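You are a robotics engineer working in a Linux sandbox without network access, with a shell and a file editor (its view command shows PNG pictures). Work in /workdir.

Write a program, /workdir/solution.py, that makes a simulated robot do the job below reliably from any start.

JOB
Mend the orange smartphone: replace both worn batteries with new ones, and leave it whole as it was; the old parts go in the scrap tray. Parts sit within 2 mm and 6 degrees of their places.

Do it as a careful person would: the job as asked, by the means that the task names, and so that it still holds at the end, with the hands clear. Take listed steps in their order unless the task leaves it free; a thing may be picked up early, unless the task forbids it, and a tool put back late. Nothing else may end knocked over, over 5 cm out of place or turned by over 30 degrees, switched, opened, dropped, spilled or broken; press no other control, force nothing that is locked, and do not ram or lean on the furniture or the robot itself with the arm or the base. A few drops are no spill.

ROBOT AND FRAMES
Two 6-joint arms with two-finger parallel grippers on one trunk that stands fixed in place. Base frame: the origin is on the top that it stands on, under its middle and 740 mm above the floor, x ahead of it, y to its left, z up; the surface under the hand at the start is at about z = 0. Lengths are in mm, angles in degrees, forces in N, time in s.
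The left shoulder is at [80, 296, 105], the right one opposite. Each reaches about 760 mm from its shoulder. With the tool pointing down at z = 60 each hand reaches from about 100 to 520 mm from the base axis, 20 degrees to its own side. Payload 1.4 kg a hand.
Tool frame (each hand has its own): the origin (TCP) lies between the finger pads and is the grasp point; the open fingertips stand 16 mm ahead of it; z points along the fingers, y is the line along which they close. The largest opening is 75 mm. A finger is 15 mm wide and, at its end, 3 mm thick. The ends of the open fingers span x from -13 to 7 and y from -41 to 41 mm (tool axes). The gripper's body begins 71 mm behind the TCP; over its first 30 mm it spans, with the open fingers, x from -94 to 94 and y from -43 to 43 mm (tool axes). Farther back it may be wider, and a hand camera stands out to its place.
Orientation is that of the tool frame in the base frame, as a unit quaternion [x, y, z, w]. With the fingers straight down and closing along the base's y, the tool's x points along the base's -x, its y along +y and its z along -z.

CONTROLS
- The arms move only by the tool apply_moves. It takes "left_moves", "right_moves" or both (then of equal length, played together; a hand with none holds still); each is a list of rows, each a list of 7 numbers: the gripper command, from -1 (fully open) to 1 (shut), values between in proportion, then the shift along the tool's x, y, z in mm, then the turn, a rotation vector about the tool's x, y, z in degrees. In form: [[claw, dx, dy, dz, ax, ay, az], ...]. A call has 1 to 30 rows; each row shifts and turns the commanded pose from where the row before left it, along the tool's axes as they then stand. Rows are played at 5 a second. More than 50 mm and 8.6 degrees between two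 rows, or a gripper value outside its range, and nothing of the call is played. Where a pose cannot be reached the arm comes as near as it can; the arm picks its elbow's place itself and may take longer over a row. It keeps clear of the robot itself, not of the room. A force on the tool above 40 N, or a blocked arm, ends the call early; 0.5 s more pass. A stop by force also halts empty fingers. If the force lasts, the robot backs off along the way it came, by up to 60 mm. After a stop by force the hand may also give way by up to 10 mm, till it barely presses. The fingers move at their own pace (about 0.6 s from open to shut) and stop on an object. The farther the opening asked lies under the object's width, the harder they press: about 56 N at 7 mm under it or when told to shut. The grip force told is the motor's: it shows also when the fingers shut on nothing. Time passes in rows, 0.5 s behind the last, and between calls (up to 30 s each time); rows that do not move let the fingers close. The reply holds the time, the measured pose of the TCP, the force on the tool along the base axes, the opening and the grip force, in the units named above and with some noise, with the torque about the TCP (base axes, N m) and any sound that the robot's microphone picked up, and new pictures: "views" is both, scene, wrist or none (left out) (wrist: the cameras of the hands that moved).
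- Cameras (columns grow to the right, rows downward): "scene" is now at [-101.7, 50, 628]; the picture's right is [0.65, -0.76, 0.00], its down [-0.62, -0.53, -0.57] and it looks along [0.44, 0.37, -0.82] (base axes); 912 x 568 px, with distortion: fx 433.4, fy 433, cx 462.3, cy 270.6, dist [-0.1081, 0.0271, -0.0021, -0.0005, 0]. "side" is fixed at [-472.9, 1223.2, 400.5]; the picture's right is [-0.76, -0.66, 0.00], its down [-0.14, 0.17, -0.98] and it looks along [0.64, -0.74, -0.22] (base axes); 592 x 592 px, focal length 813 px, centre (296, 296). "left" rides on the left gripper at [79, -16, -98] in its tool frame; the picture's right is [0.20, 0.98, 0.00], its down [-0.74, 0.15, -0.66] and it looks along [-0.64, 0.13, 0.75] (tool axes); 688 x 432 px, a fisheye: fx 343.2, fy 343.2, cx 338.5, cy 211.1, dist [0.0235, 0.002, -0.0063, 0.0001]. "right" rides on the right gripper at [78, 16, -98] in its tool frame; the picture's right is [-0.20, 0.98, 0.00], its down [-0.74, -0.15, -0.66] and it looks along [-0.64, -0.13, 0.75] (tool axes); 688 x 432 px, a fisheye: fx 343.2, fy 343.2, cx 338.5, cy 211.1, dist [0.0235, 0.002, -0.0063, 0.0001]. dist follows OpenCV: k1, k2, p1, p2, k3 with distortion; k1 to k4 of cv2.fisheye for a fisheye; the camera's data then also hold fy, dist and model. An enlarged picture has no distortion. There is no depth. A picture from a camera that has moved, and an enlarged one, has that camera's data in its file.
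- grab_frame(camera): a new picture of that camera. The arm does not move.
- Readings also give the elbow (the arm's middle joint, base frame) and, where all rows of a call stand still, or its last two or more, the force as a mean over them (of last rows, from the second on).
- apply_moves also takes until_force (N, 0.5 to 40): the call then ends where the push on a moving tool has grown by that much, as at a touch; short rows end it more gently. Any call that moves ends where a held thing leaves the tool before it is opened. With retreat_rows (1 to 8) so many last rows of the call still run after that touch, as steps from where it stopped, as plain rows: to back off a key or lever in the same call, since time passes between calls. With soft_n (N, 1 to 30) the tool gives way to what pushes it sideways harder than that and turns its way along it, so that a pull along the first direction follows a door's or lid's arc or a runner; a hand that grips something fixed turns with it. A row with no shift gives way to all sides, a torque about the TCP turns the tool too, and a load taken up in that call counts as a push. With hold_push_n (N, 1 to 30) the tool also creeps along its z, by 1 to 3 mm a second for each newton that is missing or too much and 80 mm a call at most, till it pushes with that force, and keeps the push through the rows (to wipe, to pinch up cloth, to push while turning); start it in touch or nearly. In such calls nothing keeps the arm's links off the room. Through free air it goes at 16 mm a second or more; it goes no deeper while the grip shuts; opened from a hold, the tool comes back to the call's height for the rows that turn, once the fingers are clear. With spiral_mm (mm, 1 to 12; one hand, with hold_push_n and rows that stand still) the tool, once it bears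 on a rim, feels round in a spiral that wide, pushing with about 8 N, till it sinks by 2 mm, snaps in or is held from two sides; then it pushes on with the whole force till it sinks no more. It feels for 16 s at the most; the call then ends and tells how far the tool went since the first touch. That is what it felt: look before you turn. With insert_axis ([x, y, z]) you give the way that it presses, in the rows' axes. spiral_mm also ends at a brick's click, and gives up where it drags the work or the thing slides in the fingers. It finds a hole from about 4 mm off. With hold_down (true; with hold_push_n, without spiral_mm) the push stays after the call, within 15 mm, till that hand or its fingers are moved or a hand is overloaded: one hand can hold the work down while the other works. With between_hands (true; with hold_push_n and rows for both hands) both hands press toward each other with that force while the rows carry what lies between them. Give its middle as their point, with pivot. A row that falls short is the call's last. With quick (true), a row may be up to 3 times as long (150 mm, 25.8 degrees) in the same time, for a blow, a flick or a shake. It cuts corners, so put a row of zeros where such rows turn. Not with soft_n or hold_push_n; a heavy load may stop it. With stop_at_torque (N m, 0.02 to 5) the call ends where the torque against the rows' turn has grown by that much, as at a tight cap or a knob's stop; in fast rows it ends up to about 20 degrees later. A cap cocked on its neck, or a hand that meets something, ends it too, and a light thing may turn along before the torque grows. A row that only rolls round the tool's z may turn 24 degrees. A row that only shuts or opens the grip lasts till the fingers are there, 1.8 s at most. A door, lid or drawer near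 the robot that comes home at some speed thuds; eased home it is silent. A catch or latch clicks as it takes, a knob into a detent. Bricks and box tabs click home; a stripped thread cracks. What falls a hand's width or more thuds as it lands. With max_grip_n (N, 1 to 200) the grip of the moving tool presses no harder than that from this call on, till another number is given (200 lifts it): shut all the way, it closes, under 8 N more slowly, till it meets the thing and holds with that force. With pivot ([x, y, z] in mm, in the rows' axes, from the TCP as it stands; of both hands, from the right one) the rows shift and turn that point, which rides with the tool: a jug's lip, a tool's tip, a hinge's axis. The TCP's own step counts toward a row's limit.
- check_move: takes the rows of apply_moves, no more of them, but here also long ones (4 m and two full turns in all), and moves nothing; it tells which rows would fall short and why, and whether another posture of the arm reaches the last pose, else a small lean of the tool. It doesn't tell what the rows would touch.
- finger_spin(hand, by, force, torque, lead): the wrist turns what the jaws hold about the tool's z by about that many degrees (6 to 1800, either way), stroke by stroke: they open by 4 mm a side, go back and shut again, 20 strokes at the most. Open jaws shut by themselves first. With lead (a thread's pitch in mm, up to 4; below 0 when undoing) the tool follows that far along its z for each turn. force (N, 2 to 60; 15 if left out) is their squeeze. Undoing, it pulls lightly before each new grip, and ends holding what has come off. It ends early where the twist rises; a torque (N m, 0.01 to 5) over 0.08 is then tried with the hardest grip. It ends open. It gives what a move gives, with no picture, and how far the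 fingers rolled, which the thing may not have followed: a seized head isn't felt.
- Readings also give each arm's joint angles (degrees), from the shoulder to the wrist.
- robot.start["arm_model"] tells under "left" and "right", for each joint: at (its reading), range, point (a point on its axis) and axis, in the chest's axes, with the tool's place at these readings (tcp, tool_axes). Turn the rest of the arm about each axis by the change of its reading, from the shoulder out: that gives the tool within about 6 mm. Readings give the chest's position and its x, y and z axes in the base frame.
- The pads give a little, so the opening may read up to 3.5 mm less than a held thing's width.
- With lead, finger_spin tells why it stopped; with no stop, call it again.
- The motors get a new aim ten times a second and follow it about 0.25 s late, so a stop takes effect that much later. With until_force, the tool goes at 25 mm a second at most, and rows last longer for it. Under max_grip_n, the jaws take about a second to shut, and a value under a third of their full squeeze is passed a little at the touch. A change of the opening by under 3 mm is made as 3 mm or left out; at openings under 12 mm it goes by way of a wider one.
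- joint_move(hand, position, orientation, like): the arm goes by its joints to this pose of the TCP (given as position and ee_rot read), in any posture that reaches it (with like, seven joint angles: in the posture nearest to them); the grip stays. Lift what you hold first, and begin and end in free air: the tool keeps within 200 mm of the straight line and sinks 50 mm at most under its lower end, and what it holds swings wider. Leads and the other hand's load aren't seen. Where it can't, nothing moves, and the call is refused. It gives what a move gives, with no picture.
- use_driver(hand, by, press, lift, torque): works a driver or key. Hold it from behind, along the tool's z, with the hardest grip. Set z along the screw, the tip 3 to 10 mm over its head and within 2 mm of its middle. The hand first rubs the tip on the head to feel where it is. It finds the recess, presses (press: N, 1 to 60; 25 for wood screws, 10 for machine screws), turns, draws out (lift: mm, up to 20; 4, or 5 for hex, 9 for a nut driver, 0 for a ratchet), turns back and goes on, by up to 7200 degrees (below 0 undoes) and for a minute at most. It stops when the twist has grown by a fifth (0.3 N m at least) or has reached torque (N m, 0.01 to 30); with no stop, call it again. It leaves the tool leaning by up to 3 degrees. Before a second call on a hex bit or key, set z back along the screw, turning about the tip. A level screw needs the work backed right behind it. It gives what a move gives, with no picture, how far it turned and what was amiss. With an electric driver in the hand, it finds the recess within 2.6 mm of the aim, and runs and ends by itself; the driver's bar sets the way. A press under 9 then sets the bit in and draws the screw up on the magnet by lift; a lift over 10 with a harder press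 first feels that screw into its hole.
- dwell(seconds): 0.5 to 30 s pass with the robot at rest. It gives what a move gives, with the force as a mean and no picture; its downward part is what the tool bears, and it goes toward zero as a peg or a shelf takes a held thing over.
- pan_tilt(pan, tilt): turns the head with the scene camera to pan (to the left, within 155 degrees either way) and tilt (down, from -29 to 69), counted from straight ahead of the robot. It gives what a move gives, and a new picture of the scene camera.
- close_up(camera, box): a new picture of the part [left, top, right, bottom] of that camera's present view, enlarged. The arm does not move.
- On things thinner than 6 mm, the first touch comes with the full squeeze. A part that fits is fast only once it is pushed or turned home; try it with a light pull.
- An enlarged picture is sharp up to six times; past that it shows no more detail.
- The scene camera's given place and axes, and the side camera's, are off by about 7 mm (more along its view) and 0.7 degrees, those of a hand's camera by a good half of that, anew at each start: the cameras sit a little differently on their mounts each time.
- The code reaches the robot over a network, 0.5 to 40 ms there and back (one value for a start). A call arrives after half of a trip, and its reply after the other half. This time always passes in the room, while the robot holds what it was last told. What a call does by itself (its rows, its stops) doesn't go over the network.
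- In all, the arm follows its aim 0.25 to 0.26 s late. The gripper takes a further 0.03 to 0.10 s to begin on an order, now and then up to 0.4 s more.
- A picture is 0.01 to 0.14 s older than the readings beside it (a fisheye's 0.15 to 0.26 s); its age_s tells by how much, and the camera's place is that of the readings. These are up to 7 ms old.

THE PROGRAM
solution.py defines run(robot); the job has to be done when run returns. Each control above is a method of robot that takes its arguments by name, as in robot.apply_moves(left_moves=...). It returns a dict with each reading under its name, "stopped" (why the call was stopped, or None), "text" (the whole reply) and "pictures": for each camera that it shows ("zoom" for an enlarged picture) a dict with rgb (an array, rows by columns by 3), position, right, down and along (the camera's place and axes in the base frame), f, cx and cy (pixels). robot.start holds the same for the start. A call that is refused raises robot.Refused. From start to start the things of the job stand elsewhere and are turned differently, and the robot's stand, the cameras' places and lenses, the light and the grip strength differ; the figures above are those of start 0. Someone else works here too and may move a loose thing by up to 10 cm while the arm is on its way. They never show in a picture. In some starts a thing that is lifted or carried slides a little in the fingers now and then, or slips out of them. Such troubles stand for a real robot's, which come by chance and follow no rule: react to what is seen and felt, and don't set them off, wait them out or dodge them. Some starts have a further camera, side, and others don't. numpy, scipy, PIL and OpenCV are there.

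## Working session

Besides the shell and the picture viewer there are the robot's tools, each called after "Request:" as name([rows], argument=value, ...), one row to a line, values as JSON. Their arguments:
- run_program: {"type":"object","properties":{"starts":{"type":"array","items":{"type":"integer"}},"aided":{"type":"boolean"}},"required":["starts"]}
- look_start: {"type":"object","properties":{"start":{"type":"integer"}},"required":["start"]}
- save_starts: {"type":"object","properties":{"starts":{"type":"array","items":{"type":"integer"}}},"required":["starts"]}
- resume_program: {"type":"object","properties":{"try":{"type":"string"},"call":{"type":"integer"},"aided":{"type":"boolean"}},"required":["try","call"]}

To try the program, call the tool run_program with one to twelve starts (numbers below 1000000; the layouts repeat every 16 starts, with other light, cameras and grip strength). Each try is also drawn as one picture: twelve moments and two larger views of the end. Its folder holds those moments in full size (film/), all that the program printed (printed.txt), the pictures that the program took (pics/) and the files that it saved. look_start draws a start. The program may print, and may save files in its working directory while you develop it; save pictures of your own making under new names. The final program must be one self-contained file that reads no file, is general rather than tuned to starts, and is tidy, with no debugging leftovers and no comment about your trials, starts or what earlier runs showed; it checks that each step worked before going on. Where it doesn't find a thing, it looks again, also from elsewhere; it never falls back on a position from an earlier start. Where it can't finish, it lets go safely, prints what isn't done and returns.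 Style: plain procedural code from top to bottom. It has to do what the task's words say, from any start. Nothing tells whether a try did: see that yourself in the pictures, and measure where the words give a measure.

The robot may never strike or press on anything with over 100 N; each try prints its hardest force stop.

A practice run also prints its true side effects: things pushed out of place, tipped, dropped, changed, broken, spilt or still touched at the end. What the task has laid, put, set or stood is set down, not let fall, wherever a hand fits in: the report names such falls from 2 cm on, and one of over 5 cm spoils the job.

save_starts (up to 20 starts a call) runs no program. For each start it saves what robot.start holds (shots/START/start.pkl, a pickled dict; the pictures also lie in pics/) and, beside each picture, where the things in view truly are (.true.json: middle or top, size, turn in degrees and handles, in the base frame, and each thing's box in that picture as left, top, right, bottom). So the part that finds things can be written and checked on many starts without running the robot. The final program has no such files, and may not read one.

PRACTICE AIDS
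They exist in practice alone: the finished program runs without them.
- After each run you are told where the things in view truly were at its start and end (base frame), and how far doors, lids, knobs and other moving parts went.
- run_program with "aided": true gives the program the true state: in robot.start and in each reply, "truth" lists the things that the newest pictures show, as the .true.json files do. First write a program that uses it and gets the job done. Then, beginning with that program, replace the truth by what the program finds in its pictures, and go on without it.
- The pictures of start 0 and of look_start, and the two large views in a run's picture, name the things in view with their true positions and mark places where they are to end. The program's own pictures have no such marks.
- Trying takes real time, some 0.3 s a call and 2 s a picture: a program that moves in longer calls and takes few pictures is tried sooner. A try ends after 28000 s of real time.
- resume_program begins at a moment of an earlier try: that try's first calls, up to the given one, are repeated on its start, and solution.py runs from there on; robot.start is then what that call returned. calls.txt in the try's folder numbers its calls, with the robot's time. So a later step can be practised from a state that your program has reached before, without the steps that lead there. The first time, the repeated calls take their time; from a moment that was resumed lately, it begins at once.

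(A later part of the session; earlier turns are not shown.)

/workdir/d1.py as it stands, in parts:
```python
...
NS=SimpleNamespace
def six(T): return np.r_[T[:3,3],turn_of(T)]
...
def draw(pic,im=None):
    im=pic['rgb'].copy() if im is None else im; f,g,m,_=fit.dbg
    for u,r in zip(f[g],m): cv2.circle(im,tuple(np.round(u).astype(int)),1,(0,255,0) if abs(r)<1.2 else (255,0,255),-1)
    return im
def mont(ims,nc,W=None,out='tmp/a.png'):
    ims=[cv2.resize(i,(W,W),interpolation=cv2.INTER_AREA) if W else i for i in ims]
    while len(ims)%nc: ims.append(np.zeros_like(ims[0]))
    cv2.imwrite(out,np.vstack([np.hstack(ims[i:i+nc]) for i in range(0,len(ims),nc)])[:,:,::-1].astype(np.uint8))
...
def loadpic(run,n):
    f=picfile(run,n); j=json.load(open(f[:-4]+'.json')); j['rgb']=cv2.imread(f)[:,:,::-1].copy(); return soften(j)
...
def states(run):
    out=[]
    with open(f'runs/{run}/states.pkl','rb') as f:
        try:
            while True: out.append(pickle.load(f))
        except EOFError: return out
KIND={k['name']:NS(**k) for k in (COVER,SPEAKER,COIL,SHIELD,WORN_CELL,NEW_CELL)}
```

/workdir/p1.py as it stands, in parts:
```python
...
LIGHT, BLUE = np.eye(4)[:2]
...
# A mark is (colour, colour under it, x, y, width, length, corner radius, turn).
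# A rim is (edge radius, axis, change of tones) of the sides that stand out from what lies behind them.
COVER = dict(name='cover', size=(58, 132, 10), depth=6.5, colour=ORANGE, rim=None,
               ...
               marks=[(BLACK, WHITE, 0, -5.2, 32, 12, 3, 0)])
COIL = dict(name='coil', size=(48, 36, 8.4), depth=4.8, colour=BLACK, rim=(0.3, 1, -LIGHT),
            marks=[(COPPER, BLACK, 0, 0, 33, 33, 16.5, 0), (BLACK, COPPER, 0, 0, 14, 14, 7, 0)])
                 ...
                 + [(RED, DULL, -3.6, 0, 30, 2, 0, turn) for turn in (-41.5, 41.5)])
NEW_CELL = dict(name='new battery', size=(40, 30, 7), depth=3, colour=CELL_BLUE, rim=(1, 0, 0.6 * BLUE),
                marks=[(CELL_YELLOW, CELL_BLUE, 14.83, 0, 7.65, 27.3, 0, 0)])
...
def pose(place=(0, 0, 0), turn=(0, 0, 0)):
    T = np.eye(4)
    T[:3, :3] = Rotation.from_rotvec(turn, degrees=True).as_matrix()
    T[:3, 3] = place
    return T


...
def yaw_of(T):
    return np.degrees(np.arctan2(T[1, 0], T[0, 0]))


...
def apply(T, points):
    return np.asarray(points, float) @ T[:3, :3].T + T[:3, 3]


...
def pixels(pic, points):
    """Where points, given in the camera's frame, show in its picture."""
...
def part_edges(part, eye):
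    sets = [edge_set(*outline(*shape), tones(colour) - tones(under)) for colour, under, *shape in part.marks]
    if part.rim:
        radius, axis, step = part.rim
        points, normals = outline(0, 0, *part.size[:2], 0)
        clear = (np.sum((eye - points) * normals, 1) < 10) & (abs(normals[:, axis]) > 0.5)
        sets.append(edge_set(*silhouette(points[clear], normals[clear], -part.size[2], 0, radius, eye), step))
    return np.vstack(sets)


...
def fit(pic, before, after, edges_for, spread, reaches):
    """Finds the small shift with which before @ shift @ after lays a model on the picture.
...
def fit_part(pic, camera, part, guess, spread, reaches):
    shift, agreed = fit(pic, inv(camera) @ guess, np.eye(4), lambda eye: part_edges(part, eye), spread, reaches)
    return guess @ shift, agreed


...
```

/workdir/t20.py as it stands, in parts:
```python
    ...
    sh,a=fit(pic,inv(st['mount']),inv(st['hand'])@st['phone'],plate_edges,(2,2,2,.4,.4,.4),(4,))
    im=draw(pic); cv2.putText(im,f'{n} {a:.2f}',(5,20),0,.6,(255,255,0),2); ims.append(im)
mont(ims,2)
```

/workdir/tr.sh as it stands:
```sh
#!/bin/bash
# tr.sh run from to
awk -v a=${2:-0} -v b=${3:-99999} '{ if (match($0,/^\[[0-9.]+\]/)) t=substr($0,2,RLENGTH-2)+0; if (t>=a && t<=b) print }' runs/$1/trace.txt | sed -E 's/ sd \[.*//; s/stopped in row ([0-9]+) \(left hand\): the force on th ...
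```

View /workdir/runs/019_start0/film.png

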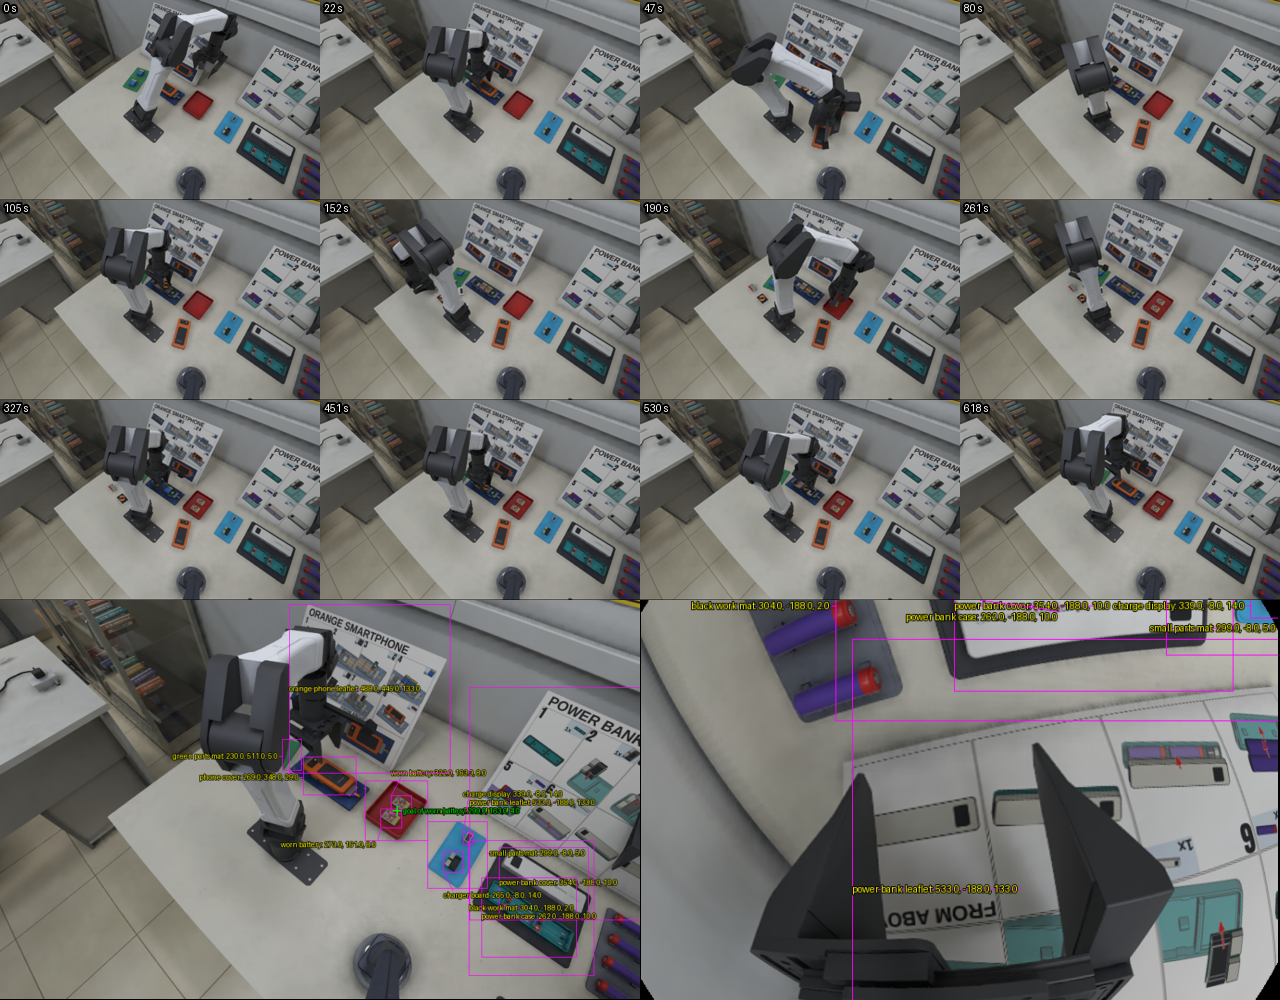

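```bash
cd /workdir && ./tr.sh 019_start3 450 511 | grep -v "^[a-z]" | cut -c1-190
```

```text
[450.6] part coil pic 106 prior agreed 0.98 [-225.62 135.65 13.04 1.6 -0.32 77.18] in hand [0.06 -0.78 5.03 -0.08 -0.02 0.07]
[450.6] GRIPPED coil [-225.62 135.65 13.04 1.6 -0.32 77.18] seat (0, -11, 30.6) grip [0.06 -0.78 5.03 -0.08 -0.02 0.07] 47.5
[452.8] move 8 {} F [0.7, -0.3, -0.8] w 47.5 hand [-226.27 136.02 22.92 1.49 -0.07 77.11] err [0.19 0.14 -1.1 -0.23 0.02 0.] 
[454.1] move 4 {} F [-0.1, -0.8, -0.1] w 47.5 hand [-226.48 135.42 46.62 1.49 -0.07 77.11] err [-0.2 -0.6 -1.38 -0. -0. 0.] 
[455.1] part coil pic 107 prior agreed 0.98 [-225.55 135.31 51.74 1.3 -0.28 77.2] in hand [0.08 -0.86 5.13 -0.26 -0.04 0.09]
[458.4] move 14 {} F [-0.4, 0.0, 0.5] w 47.5 hand [-1.77 -6.83 49.82 0.26 0.04 0.53] err [-1.77 3.24 1.82 0.01 -0.01 0.62] 
[459.4] plate pic 108 0.62 jump [0.59 2.45 -0.04 0.06 -0.07 0.19]
[459.4] part coil pic 108 prior agreed 0.9 [-1.39 -4.52 53.89 1.02 0.03 0.55] in hand [-0.17 0. 4.01 0.69 0.06 -0.17]
[461.6] move 8 {uf8} F [0.3, -1.3, 1.3] w 47.5 hand [2.23 -11.05 33.09 -0.22 -0.12 -0.08] err [2.05 0.06 0.5 0.48 -0.04 -0.25] 
[462.6] plate pic 109 0.65 jump [0.29 -1.01 -0.22 -0. 0.05 -0.34]
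[462.6] part coil pic 109 prior agreed 0.98 [2.33 -11.98 36.83 0.91 -0.01 -0.08] in hand [-0.16 0.07 3.96 1.12 0.06 0.18]
[462.6] steer 0 [2.34 -0.91 0.21 0.91 -0.01 -0.08]
[464.4] move 6 {uf8} F [-0.1, 0.0, 0.0] w 47.5 hand [-0.04 -10.8 32.88 -0.95 0.19 -0.41] err [-0.21 0.34 0.24 0.16 0.25 -0.23] 
[465.4] plate pic 110 0.65 jump [-0.12 0.5 0.18 -0.01 -0.13 0.12]
[465.4] part coil pic 110 prior agreed 0.94 [-0.26 -10.36 37.23 -0.51 0.19 -0.17] in hand [-0.12 -0.12 4.17 0.45 0.14 0.13]
[465.4] steer 1 [-0.28 0.6 0.63 -0.52 0.19 -0.16]
[467.6] move 8 {uf8} F [0.1, 0.0, 3.5] w 47.5 hand [2.33 -11.64 29.66 -0.89 -0.35 -0.3] err [2.32 -0.89 4.23 -0.43 -0.23 -0.17] 
[468.6] plate pic 111 0.64 jump [-0.31 0.13 0.02 0.04 -0.01 0.11]
[468.6] part coil pic 111 prior agreed 0.65 [1.74 -10.96 34.21 5.78 -0.24 -0.21] in hand [-0.26 0.48 4.54 6.63 0.14 -0.04]
[468.6] part coil pic 111 match agreed 0.65 [1.74 -10.96 34.21 5.78 -0.24 -0.21] in hand [-0.26 0.48 4.54 6.63 0.14 -0.04]
[468.6] MISS coil [1.74 0.04 3.61 5.78 -0.24 -0.21]
[469.9] move 3 {} F [-0.4, 1.0, -0.3] w 47.5 hand [0.6 -11.9 32.08 -0.93 0.04 -0.18] err [-1.41 -0.42 -5.6 -0.08 0.4 -0.] 
[471.8] move 7 {uf8} F [-0.2, 0.0, 0.4] w 47.5 hand [0.25 -11.35 33.46 -6.2 -0.29 0.13] err [-0.15 0.61 1.31 0.43 -0.13 0.09] 
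[472.8] plate pic 112 0.66 jump [0.53 -0.97 -0.48 -0.1 0.06 -0.24]
[472.8] part coil pic 112 prior agreed 0.63 [0.43 -11.19 36.93 1.58 -0.12 -0.13] in hand [-0.31 0.7 4.06 7.88 0.1 -0.04]
[472.8] part coil pic 112 match agreed 0.63 [0.43 -11.2 36.94 1.57 -0.12 -0.13] in hand [-0.31 0.69 4.06 7.87 0.1 -0.04]
[472.8] steer 0 [0.44 -0.13 0.29 1.58 -0.1 -0.15]
[474.6] move 6 {uf8} F [0.4, -0.3, 0.0] w 47.5 hand [-0.15 -12.08 31.96 -8. -0.11 -0.] err [-0.63 0.18 -0.72 -0.12 -0.01 -0.04] 
[475.6] plate pic 113 0.66 jump [0.12 -0.01 -0.24 -0.05 0.01 0.01]
[475.6] part coil pic 113 prior agreed 0.77 [-0.13 -11.9 36.44 -6.98 0.01 0.44] in hand [-0.09 -0.48 4.7 1.07 0.08 0.44]
[475.6] part coil pic 113 match agreed 0.79 [-0.11 -11.93 36.51 -7.08 0.03 0.23] in hand [-0.07 -0.52 4.76 0.97 0.11 0.23]
[475.6] steer 1 [-0.11 -1.52 -0.13 -7.08 0. 0.25]
[477.7] move 7 {uf8} F [0.3, 0.7, 0.1] w 47.5 hand [0.63 -11.73 32.78 -1.65 -0.12 -0.08] err [0.57 -1.15 0.95 -0.67 -0.02 0.16] 
[478.7] plate pic 114 0.66 jump [-0.16 0.87 0.41 0.08 -0.12 0.21]
[478.7] part coil pic 114 prior agreed 0.93 [0.42 -10.98 37.28 -2.03 0. 0.03] in hand [-0.14 -0.13 4.19 -0.46 0.25 0.06]
[478.7] steer 2 [0.43 -0.12 0.68 -2.03 0. 0.03]
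[480.5] move 6 {uf8} F [0.5, 0.2, 0.5] w 47.5 hand [0.04 -11.33 32.05 0.62 -0.19 -0.06] err [-0.25 -0.46 -0.36 0.16 0.06 0.01] 
[481.5] plate pic 115 0.66 jump [-0.47 0.27 0.02 -0. 0.04 0.05]
[481.5] part coil pic 115 prior agreed 0.96 [-0.61 -11.11 36.13 0.33 0.16 0.15] in hand [-0.18 -0.02 4.05 -0.29 0.31 0.16]
[481.5] steer 3 [-0.62 -0.09 -0.47 0.33 0.16 0.14]
[483.7] move 8 {uf8} F [0.1, -0.8, 1.1] w 47.5 hand [-0.15 -9.91 27.27 0.77 -0.31 -0.01] err [-0.16 1.08 1.72 0.48 0.01 0.14] 
[484.7] plate pic 116 0.57 jump [0.06 -0.89 -0.01 0.05 0.02 -0.25]
[484.7] part coil pic 116 prior agreed 0.79 [-0.2 -11.4 32.08 1.42 -0.05 -0.17] in hand [-0.06 -0.53 4.82 0.6 0.25 0.09]
[484.7] part coil pic 116 match agreed 0.79 [-0.2 -11.4 32.08 1.42 -0.05 -0.17] in hand [-0.06 -0.53 4.82 0.6 0.25 0.09]
[484.7] MISS coil [-0.2 -0.4 1.48 1.42 -0.05 -0.17]
[487.4] move 30 {uf12} TOUCH@11 F [0.3, -0.1, 0.9] w 47.5 hand [-0.64 -11.83 27.07 0.33 -0.61 -0.42] err [-0.51 -1.04 43.81 -0.48 -0.33 -0.16] 
[487.4] clock: 487.4
TOUCH@11
[488.4] plate pic 117 0.57 jump [0.17 0.93 0.35 0.01 -0.05 0.32]
[488.4] part coil pic 117 prior agreed 0.76 [-0.58 -10.77 31.34 0.93 -0.62 7.63] in hand [-0.19 0.15 3.92 0.64 0.06 7.72]
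[488.4] part coil pic 117 match agreed 0.76 [-0.58 -10.77 31.34 0.93 -0.62 7.63] in hand [-0.19 0.15 3.92 0.64 0.06 7.72]
[488.4] MISS coil [-0.58 0.23 0.74 0.93 -0.62 7.63]
[492.0] move 30 {uf18} TOUCH@15 F [-0.2, -0.5, 0.3] w 47.5 hand [-0.55 -10.64 27.43 0.17 -0.98 -0.1] err [-0.21 0.26 44.01 -0.16 -0.33 -0.] 
[492.0] clock: 492.0
TOUCH@15
[493.0] plate pic 118 0.57 jump [0.06 -0.2 0.11 -0.04 -0.02 -0.06]
[493.0] part coil pic 118 prior agreed 0.79 [-0.6 -10.59 31.15 0.7 -0.77 10.19] in hand [-0.19 0.15 3.92 0.56 0.01 10.34]
[493.0] part coil pic 118 match agreed 0.77 [-0.6 -10.58 31.15 0.75 -0.82 9.18] in hand [-0.19 0.16 3.92 0.6 -0.04 9.33]
[493.0] MISS coil [-0.6 0.41 0.55 0.7 -0.77 10.19]
[494.3] move 1 {'max_grip_n': 22} F [-0.8, -0.4, -1.0] w 55.4 hand [-0.25 -10.63 27.53 0.21 -0.76 -0.16] err [0.1 0.1 0.3 -0. 0. 0.] 
[495.8] move 5 {} F [0.2, -0.5, 0.6] w 55.4 hand [-0.45 -11.17 38.93 0.06 -0.11 -0.15] err [-0.18 -0.55 -2.6 -0.17 0.65 0.] 
[496.8] plate pic 119 0.7 jump [-0.07 0.31 -0.35 -0.03 -0.08 0.05]
[496.8] part coil pic 119 prior agreed 0.79 [-0.54 -10.81 31.33 0.62 -0.42 11.49] in hand [-0.25 0.05 -7.24 0.61 -0.22 11.59]
[496.8] part coil pic 119 match agreed 0.79 [-0.54 -10.81 31.33 0.62 -0.42 11.49] in hand [-0.25 0.05 -7.24 0.61 -0.22 11.59]
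[496.8] MISS coil [-0.54 0.19 0.73 0.62 -0.42 11.49]
[500.1] move 1 {'max_grip_n': 22} F [-0.8, -0.2, -0.1] w 0.0 hand [-0.35 -10.23 39.67 0.51 -0.36 0.05] err [-0.05 0.64 1.09 0.49 -0.16 0.16] 
[502.0] move 7 {uf8} F [-0.5, -0.9, -0.5] w 0.0 hand [0.95 -10.61 36.48 0.55 -0.64 11.5] err [1.44 0.06 1.14 -0.04 -0.23 0.02] 
[503.0] plate pic 120 0.72 jump [0.05 -1.06 -0.09 0.11 0.33 -0.33]
[503.0] steer 0 [1.45 -1.24 0.96 -0. 0. -0.32]
[506.6] move 30 {uf15} TOUCH@15 F [0.2, 0.7, 0.5] w 0.0 hand [-1.11 -13.6 33.4 0.05 -0.49 10.85] err [-2.16 -1.86 41.11 -0.55 -0.14 -0.32] 
[506.6] clock: 506.6
TOUCH@15
[507.9] move 4 {} F [-0.1, 0.9, 0.1] w 0.0 hand [-0.82 -11.88 41.29 0.54 -0. 10.85] err [0.25 1.72 -4.11 0.42 0.54 -0.] 
[509.1] move 1 {'max_grip_n': 22} F [0.3, 0.0, -0.5] w 59.7 hand [-0.72 -11.99 41.29 0.54 -0. 10.85] err [0.1 -0.1 0. 0. -0. -0.] 
[510.1] plate pic 121 0.77 jump [-0.29 0.92 -0.22 -0.12 0.06 0.36]
[510.1] part coil pic 121 prior agreed 0.79 [0.14 -11.18 31.45 0.6 0.13 12.86] in hand [0.99 -0.39 -9.61 0.18 0.05 1.65]
[510.1] part coil pic 121 match agreed 0.79 [0.14 -11.18 31.46 0.6 0.13 12.85] in hand [0.99 -0.39 -9.61 0.18 0.05 1.64]
[510.1] MISS coil [0.14 -0.18 0.85 0.6 0.13 12.86]
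[510.9] move 1 {} F [-0.8, 0.9, 0.0] w 59.7 hand [-1.67 -11.36 47.97 0.34 -0.01 11.21] err [-0.78 -0.32 -0.03 -0.07 -0.09 0.] 
```

```bash
cd /workdir && cat > t22.py <<'E'
from d1 import *
import sys
run=sys.argv[1]; ns=[int(a) for a in sys.argv[2:]]
sts={s['n']:s for s in states(run)}
ims=[]
for n in ns:
    st=sts[n]; part=KIND[st['name']]; pic=loadpic(run,n); h=150
    T,a=fit_part(pic,st['camera'],part,st['around'],(4,4,6,1.5,1.5,3),(14,7,3))
    c=np.clip(np.round(pixels(pic,apply(inv(st['camera'])@T,[0,0,0]))).astype(int),h,pic['rgb'].shape[0]-h)
    im=cv2.resize(pic['rgb'][c[1]-h:c[1]+h,c[0]-h:c[0]+h],None,fx=2,fy=2,interpolation=cv2.INTER_CUBIC)
    im=(255*(im/255.)**0.7).astype(np.uint8)
    f,g,mm,_=fit.dbg
    for u,r in zip(f[g],mm): cv2.circle(im,tuple(np.round((u-c+h+.5)*2-.5).astype(int)),2,(0,255,0) if abs(r)<1.2 else (255,0,255),-1)
    for u in f[~g]: cv2.circle(im,tuple(np.round((u-c+h+.5)*2-.5).astype(int)),1,(255,0,0),-1)
    cv2.putText(im,f"{n} {a:.2f}",(5,20),0,.6,(255,255,0),2)
    ims.append(im)
mont(ims,3)
E
python t22.py 019_start3 107 111 113 116 118 121
```

```text
(no output)
```

View /workdir/tmp/a.png

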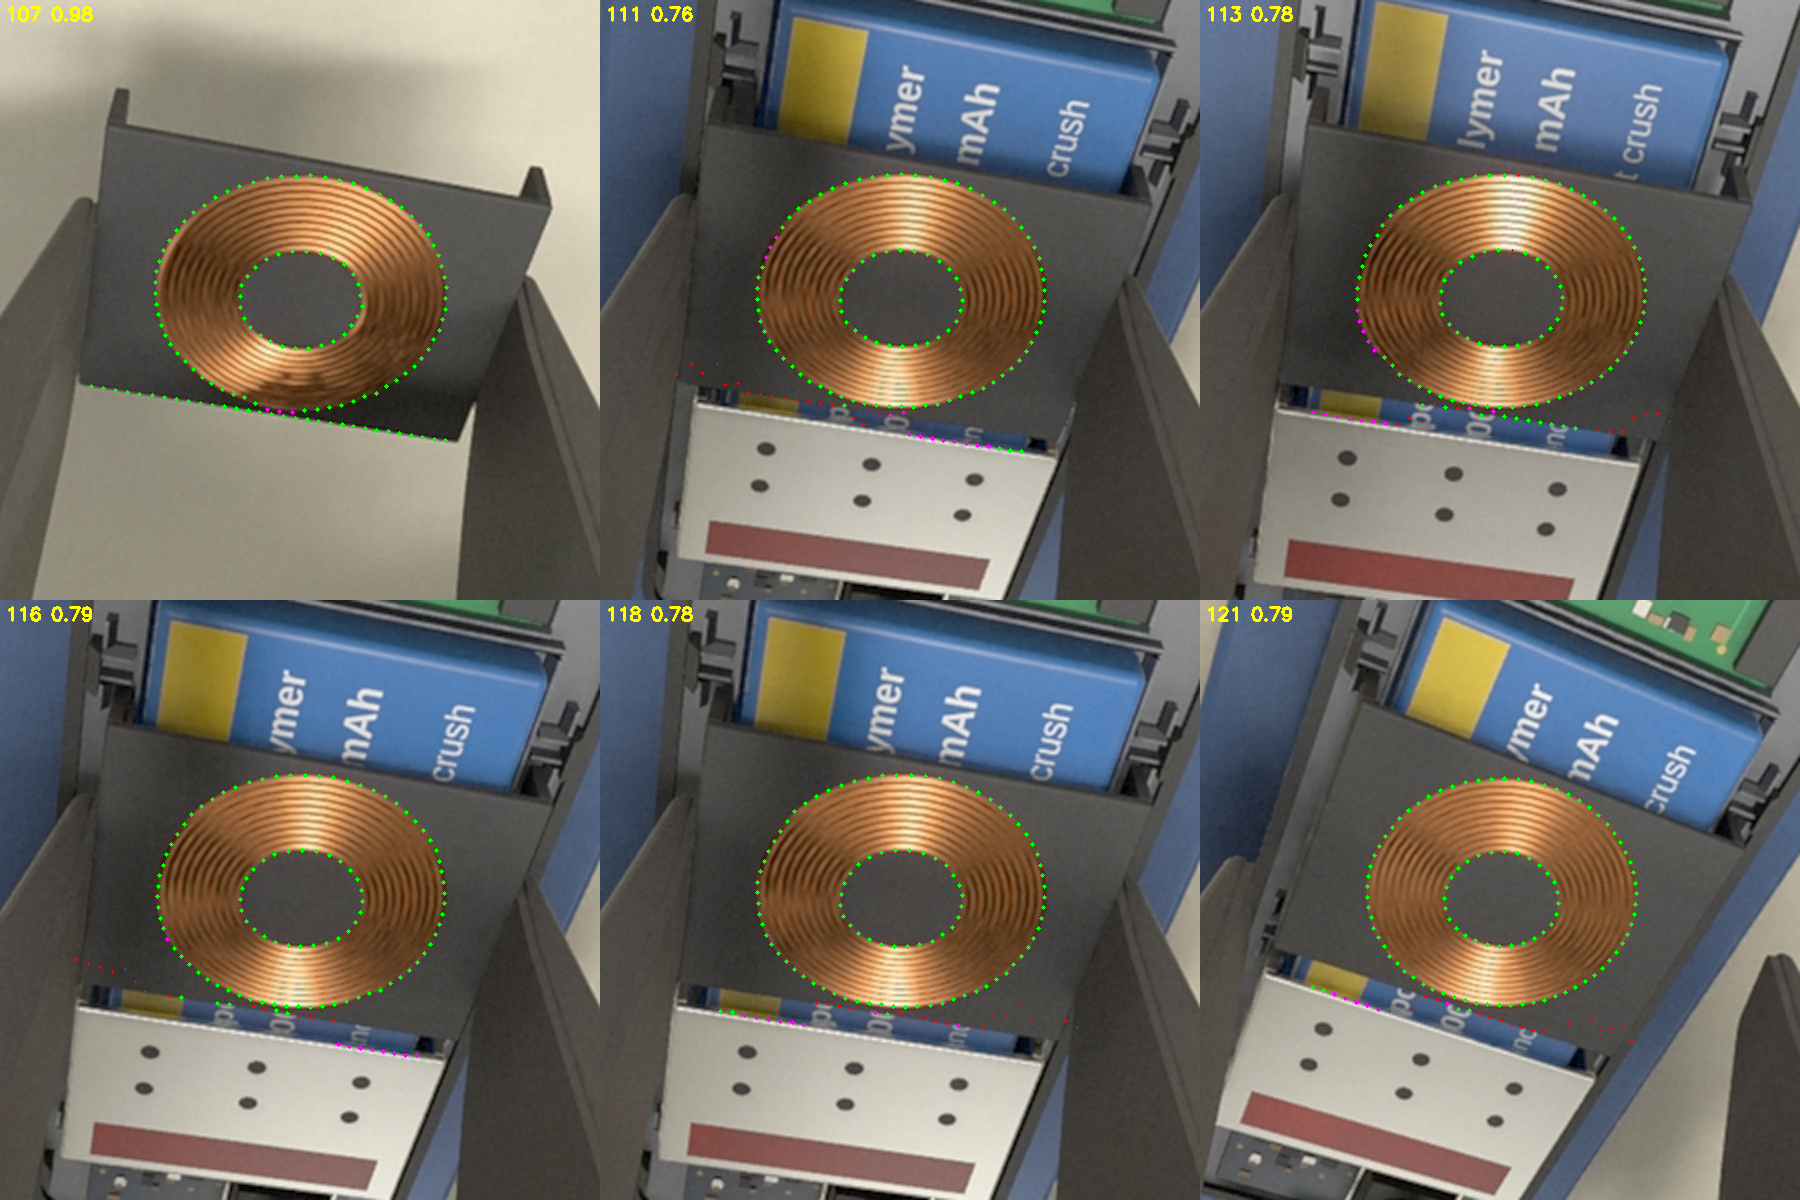

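```bash
cd /workdir && python - <<'E'
s=open('p1.py').read()
s=s.replace("rim=(0.3, 1, -LIGHT)","rim=(1, 1.0, 0.3, -0.5 * (LIGHT + BLUE))").replace("rim=(1, 0, 0.6 * BLUE)","rim=(0, 7, 1, 0.6 * BLUE)")
s=s.replace("# A rim is (edge radius, axis, change of tones)","# A rim is (axis, height, edge radius, change of tones)")
s=s.replace("radius, axis, step = part.rim","axis, height, radius, step = part.rim")
s=s.replace("clear = (np.sum((eye - points) * normals, 1) < 10) & (abs(normals[:, axis]) > 0.5)","clear = abs(normals[:, axis]) > 0.5")
s=s.replace("normals[clear], -part.size[2], 0, radius","normals[clear], -height, 0, radius")
open('p1.py','w').write(s)
E
cat > t23.py <<'E'
from d1 import *
runs=('019_start0','019_start3')
DATA={run:[(st,loadpic(run,st['n'])) for st in states(run) if st['name']=='coil'] for run in runs}
def test(label,part,verbose=False):
    print(label)
    for run in runs:
        groups=[]; last=None; A=[]
        for st,pic in DATA[run]:
            ref=st['hand'] if st['held'] else st['phone']
            g=st['around']
            if abs(yaw_of(inv(ref)@g))<20: g=g@pose(turn=(0,0,-yaw_of(inv(ref)@g)))
            T,a=fit_part(pic,st['camera'],part,g,(4,4,6,2,.4,.4) if st['held'] else (4,4,6,1.5,1.5,3),(14,7,3))
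            if a<.5: continue
            A.append(a)
            if st['held']!=last: groups.append((st['held'],[])); last=st['held']
            s=six(inv(ref)@T)
            if st['held'] or abs(s[0])<5: groups[-1][1].append(s)
            if verbose: print(st['n'],st['held'],round(a,2),s)
        print('  agreed',round(min(A),2),round(np.mean(A),2))
        for h,g in groups:
            if g: g=np.array(g); print('   ',h,len(g),'mean',g.mean(0),'maxdev',abs(g-np.median(g,0)).max(0))
if __name__=='__main__':
  for t in (0.8,1.2,1.6):
    test(t,NS(**dict(COIL,rim=(1,t,0.3,-0.5*(LIGHT+BLUE)))))
  test('none',NS(**dict(COIL,rim=None)))
E
python t23.py
```

```text
0.8
  agreed 0.7 0.81
    False 4 mean [ -0.02 -11.16  30.69   0.29  -0.38  -0.73] maxdev [0.04 0.11 0.3  0.17 0.27 0.4 ]
    True 3 mean [-0.11 -0.47  4.31  0.43 -0.26 -0.1 ] maxdev [0.14 0.18 0.27 0.46 0.08 0.16]
    True 8 mean [-0.1  -0.04  4.26  1.17 -0.11 -0.09] maxdev [0.2  0.48 0.5  1.58 0.16 0.12]
    False 2 mean [  0.02 -11.28  30.83   0.17  -0.24  -0.19] maxdev [0.01 0.04 0.07 0.02 0.06 0.03]
  agreed 0.71 0.8
    False 4 mean [ -0.14 -10.86  30.24   0.63  -0.29  -0.52] maxdev [0.05 0.12 0.16 0.06 0.1  0.23]
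    True 3 mean [-0.12 -0.11  4.58 -0.03 -0.08 -0.05] maxdev [0.23 0.86 1.09 0.65 0.15 0.02]
    True 13 mean [-0.12 -0.14  4.22  0.16  0.11  0.05] maxdev [0.23 0.84 0.97 0.97 0.2  0.1 ]
    False 2 mean [ -0.17 -11.14  31.54   0.35  -0.16  -0.16] maxdev [0.35 0.24 0.13 0.01 0.11 0.07]
1.2
  agreed 0.7 0.84
    False 4 mean [ -0.01 -11.21  30.74   0.18  -0.18  -0.14] maxdev [0.03 0.05 0.23 0.13 0.16 0.2 ]
    True 3 mean [-0.09 -0.47  4.36  0.21 -0.23  0.02] maxdev [0.15 0.12 0.21 0.53 0.03 0.05]
    True 8 mean [-0.09 -0.03  4.29  1.05 -0.1  -0.05] maxdev [0.19 0.54 0.47 1.41 0.14 0.21]
    False 2 mean [  0.03 -11.25  30.81   0.09  -0.01   0.15] maxdev [0.01 0.02 0.05 0.05 0.   0.  ]
  agreed 0.75 0.83
    False 4 mean [ -0.13 -10.91  30.29   0.57  -0.17  -0.1 ] maxdev [0.05 0.08 0.14 0.07 0.07 0.13]
    True 3 mean [-0.11 -0.1   4.62 -0.19 -0.06  0.01] maxdev [0.23 0.73 1.07 0.89 0.11 0.08]
    True 13 mean [-0.12 -0.13  4.22  0.1   0.11  0.06] maxdev [0.24 0.78 1.   0.87 0.16 0.22]
    False 2 mean [ -0.15 -11.24  31.66   0.4   -0.26  -0.04] maxdev [0.37 0.32 0.24 0.   0.09 0.29]
1.6
  agreed 0.7 0.83
    False 4 mean [ -0.01 -11.13  30.68  -0.01  -0.02   0.06] maxdev [0.03 0.11 0.28 0.12 0.21 0.13]
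    True 3 mean [-0.1  -0.35  4.3  -0.03 -0.21  0.03] maxdev [0.15 0.09 0.2  0.84 0.03 0.11]
    True 8 mean [-0.09  0.02  4.25  0.95 -0.08 -0.05] maxdev [0.19 0.51 0.42 1.39 0.17 0.19]
    False 2 mean [  0.02 -11.14  30.74  -0.15   0.1    0.19] maxdev [0.01 0.03 0.07 0.08 0.01 0.02]
  agreed 0.71 0.83
    False 4 mean [ -0.13 -10.83  30.24   0.37  -0.02   0.13] maxdev [0.05 0.13 0.19 0.06 0.07 0.11]
    True 3 mean [-0.12 -0.01  4.58 -0.43 -0.02  0.1 ] maxdev [0.24 0.65 1.03 1.16 0.01 0.02]
    True 13 mean [-0.12 -0.13  4.23  0.09  0.12  0.08] maxdev [0.24 0.69 0.9  1.05 0.16 0.14]
    False 2 mean [ -0.16 -11.21  31.61   0.39  -0.11   0.24] maxdev [0.36 0.26 0.16 0.01 0.06 0.03]
none
  agreed 0.92 0.95
    False 4 mean [ -0.02 -11.03  30.59   0.35  -0.18   0.  ] maxdev [0.05 0.15 0.37 0.27 0.13 0.  ]
    True 3 mean [-0.1  -0.36  4.3   0.83 -0.35  0.  ] maxdev [0.14 0.18 0.31 0.33 0.12 0.  ]
    True 8 mean [-0.1   0.03  4.25  1.42 -0.2   0.  ] maxdev [0.19 0.37 0.56 1.14 0.14 0.  ]
    False 2 mean [  0.02 -11.11  30.72   0.22  -0.09  -0.  ] maxdev [0.01 0.05 0.09 0.1  0.01 0.  ]
  agreed 0.92 0.97
    False 4 mean [ -0.15 -10.74  30.15   0.6   -0.09  -0.  ] maxdev [0.06 0.15 0.21 0.29 0.07 0.  ]
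    True 3 mean [-0.14  0.02  4.5   0.1  -0.07 -0.  ] maxdev [0.25 0.9  1.17 1.04 0.06 0.  ]
    True 13 mean [-0.15 -0.01  4.09  0.59  0.11 -0.  ] maxdev [0.27 0.95 1.18 0.74 0.17 0.  ]
    False 2 mean [ -0.2  -10.98  31.38   0.63  -0.06   0.  ] maxdev [0.34 0.19 0.07 0.06 0.26 0.  ]
```

```bash
cd /workdir && sed -i 's/rim=(1, 1.0, 0.3,/rim=(1, 1.5, 0.3,/' p1.py && ./tr.sh 019_start0 553 582 | grep -v "^[a-z]" | cut -c1-190; ./tr.sh 019_start3 584 602 | grep  "plate" | cut -c1-190
```

```text
[553.2] part cover pic 124 prior agreed 1.0 [-138.96 -216.8 12.59 -1.49 -0.05 -66.93] in hand [0.03 0.07 6.69 0.36 0.06 0.07]
[553.2] GRIPPED cover [-138.96 -216.8 12.59 -1.49 -0.05 -66.93] seat (0, 0, 34) grip [0.03 0.07 6.69 0.36 0.06 0.07] 57.5
[555.6] move 9 {} F [-0.3, -0.2, -0.4] w 57.5 hand [-140.23 -215.59 20.11 -1.67 0.45 -67.] err [-1.05 1.39 -1.8 0.31 0.17 -0.] 
[556.9] move 4 {} F [-0.1, 0.6, -0.6] w 57.5 hand [-140.13 -215.96 48.21 -1.59 0.53 -67.11] err [0.09 -0.37 0.21 0.11 0.02 -0.11] 
[558.0] part cover pic 125 prior agreed 1.0 [-139.7 -215.96 54.78 -1.26 0.31 -67.04] in hand [0.03 0.07 6.68 0.4 0.1 0.07]
[561.4] move 14 {} F [-0.1, -0.4, -0.2] w 57.5 hand [-1.67 -1.51 49.07 -0.27 0.02 -0.08] err [-1.68 -1.36 1.07 0.13 0.12 -0.01] 
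[562.4] plate pic 126 0.25 jump None
[562.4] part cover pic 126 prior agreed 1.0 [-1.24 -1.23 55.77 -0.08 0.15 0.16] in hand [0.03 0.06 6.69 0.35 0.13 0.08]
[564.4] move 7 {uf8} F [0.0, 0.5, 0.2] w 57.5 hand [1.18 1.14 33.68 -0.28 -0.3 0.08] err [1.22 1.22 0.36 0.07 -0.17 0.16] 
[565.5] plate pic 127 0.25 jump None
[565.5] part cover pic 127 prior agreed 1.0 [1.28 1.24 40.27 0.1 -0.19 0.15] in hand [0.03 0.06 6.69 0.38 0.11 0.07]
[565.5] steer 0 [1.3 1.25 0.27 0.1 -0.19 0.15]
[567.5] move 7 {uf8} F [-0.2, -0.9, -0.3] w 57.5 hand [-0.62 -0.51 33.18 -0.35 -0.22 0.08] err [-0.6 -0.39 -0.13 0.03 -0.12 0.15] 
[568.5] plate pic 128 0.25 jump None
[568.5] part cover pic 128 prior agreed 1.0 [-0.41 -0.5 39.86 0.04 -0.11 0.16] in hand [0.03 0.06 6.68 0.4 0.11 0.07]
[568.5] steer 1 [-0.4 -0.5 -0.14 0.04 -0.11 0.15]
[570.6] move 7 {uf8} F [0.2, -0.5, 2.1] w 57.5 hand [-0.6 -0.64 29.18 -0.44 -0.3 -0.4] err [-0.45 -0.34 2.86 -0.05 -0.19 -0.33] 
[571.6] plate pic 129 0.27 jump [0.45 -3.15 0.08 -0.06 -0.15 -0.27]
[571.6] part cover pic 129 prior agreed 1.0 [-0.11 -3.69 35.87 0.77 -0.29 -0.6] in hand [0.03 0.03 6.61 1.27 0.17 0.07]
[571.6] MISS cover [-0.11 -3.69 1.87 0.77 -0.29 -0.6]
[572.8] move 3 {} F [1.4, 0.0, -0.3] w 57.5 hand [-0.57 -3.36 32.77 -0.75 -0.21 -0.67] err [-0.47 0.43 -4.5 -0.24 0.25 0.] 
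[574.6] move 6 {uf8} F [0.0, -0.4, -0.2] w 57.5 hand [1.23 -0.17 35.47 -0.92 -0.37 -0.02] err [1.25 -0.01 2.08 0.35 -0.2 0.05] 
[575.6] plate pic 130 0.25 jump None
[575.6] part cover pic 130 prior agreed 1.0 [1.33 -0.04 42.09 0.31 -0.21 0.05] in hand [0.04 0.03 6.62 1.23 0.16 0.07]
[575.6] steer 0 [1.36 -0.04 2.09 0.31 -0.21 0.05]
[577.4] move 6 {uf8} F [0.5, -0.4, 0.1] w 57.5 hand [1.09 -0.16 33.18 -1.25 -0.21 -0.1] err [0.63 -0.01 -0.2 -0.02 -0.05 -0.02] 
[578.5] plate pic 131 0.25 jump None
[578.5] part cover pic 131 prior agreed 1.0 [1.1 0.01 39.79 0. -0.06 0.05] in hand [0.04 0.03 6.62 1.25 0.14 0.07]
[578.5] steer 1 [1.11 0.02 -0.21 0. -0.06 0.05]
[580.5] move 7 {uf8} F [0.1, 0.4, 1.7] w 57.5 hand [0.09 -0.28 28.48 -1.25 -0.21 -0.1] err [-0.28 -0.11 2.09 0. -0.06 -0.03] 
[581.5] plate pic 132 0.33 jump [-0.17 0.17 -0.06 0.12 -0.07 0.03]
[581.5] part cover pic 132 prior agreed 1.0 [-0.09 0.05 35.04 0.17 -0.13 0.] in hand [0.04 0.03 6.62 1.3 0.14 0.07]
[581.5] MISS cover [-0.09 0.05 1.04 0.17 -0.13 0.]
[592.7] plate pic 142 0.37 jump [-1.28 -2.25 0.25 -0.14 -0.07 -0.21]
[595.7] plate pic 143 0.38 jump [0.34 0. -0.21 -0.02 -0.05 0.06]
[598.7] plate pic 144 0.37 jump [0.03 0.36 0.04 -0.12 0.03 -0.02]
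[601.7] plate pic 145 0.54 jump [-0.11 0.08 -0.09 0.1 0.01 -0.04]
```

```bash
cd /workdir && cat > t24.py <<'E'
from d1 import *
import sys
ims=[]
for a in sys.argv[1:]:
    run,n=a.split(':'); n=int(n)
    st={s['n']:s for s in states(run)}[n]; pic=loadpic(run,n)
    sh,a=fit(pic,inv(st['mount']),inv(st['hand'])@st['phone'],plate_edges,(2,2,2,.4,.4,.4),(20,8,4))
    im=draw(pic)
    f,g,_,_=fit.dbg
    for u in f[~g]: cv2.circle(im,tuple(np.round(u).astype(int)),1,(255,0,0),-1)
    cv2.putText(im,f'{n} {a:.2f} {six(sh).round(1)}',(5,20),0,.6,(255,255,0),2); ims.append(im)
mont(ims,2)
E
python t24.py 019_start0:126 019_start0:128 019_start0:132 019_start3:143
```

```text
(no output)
```

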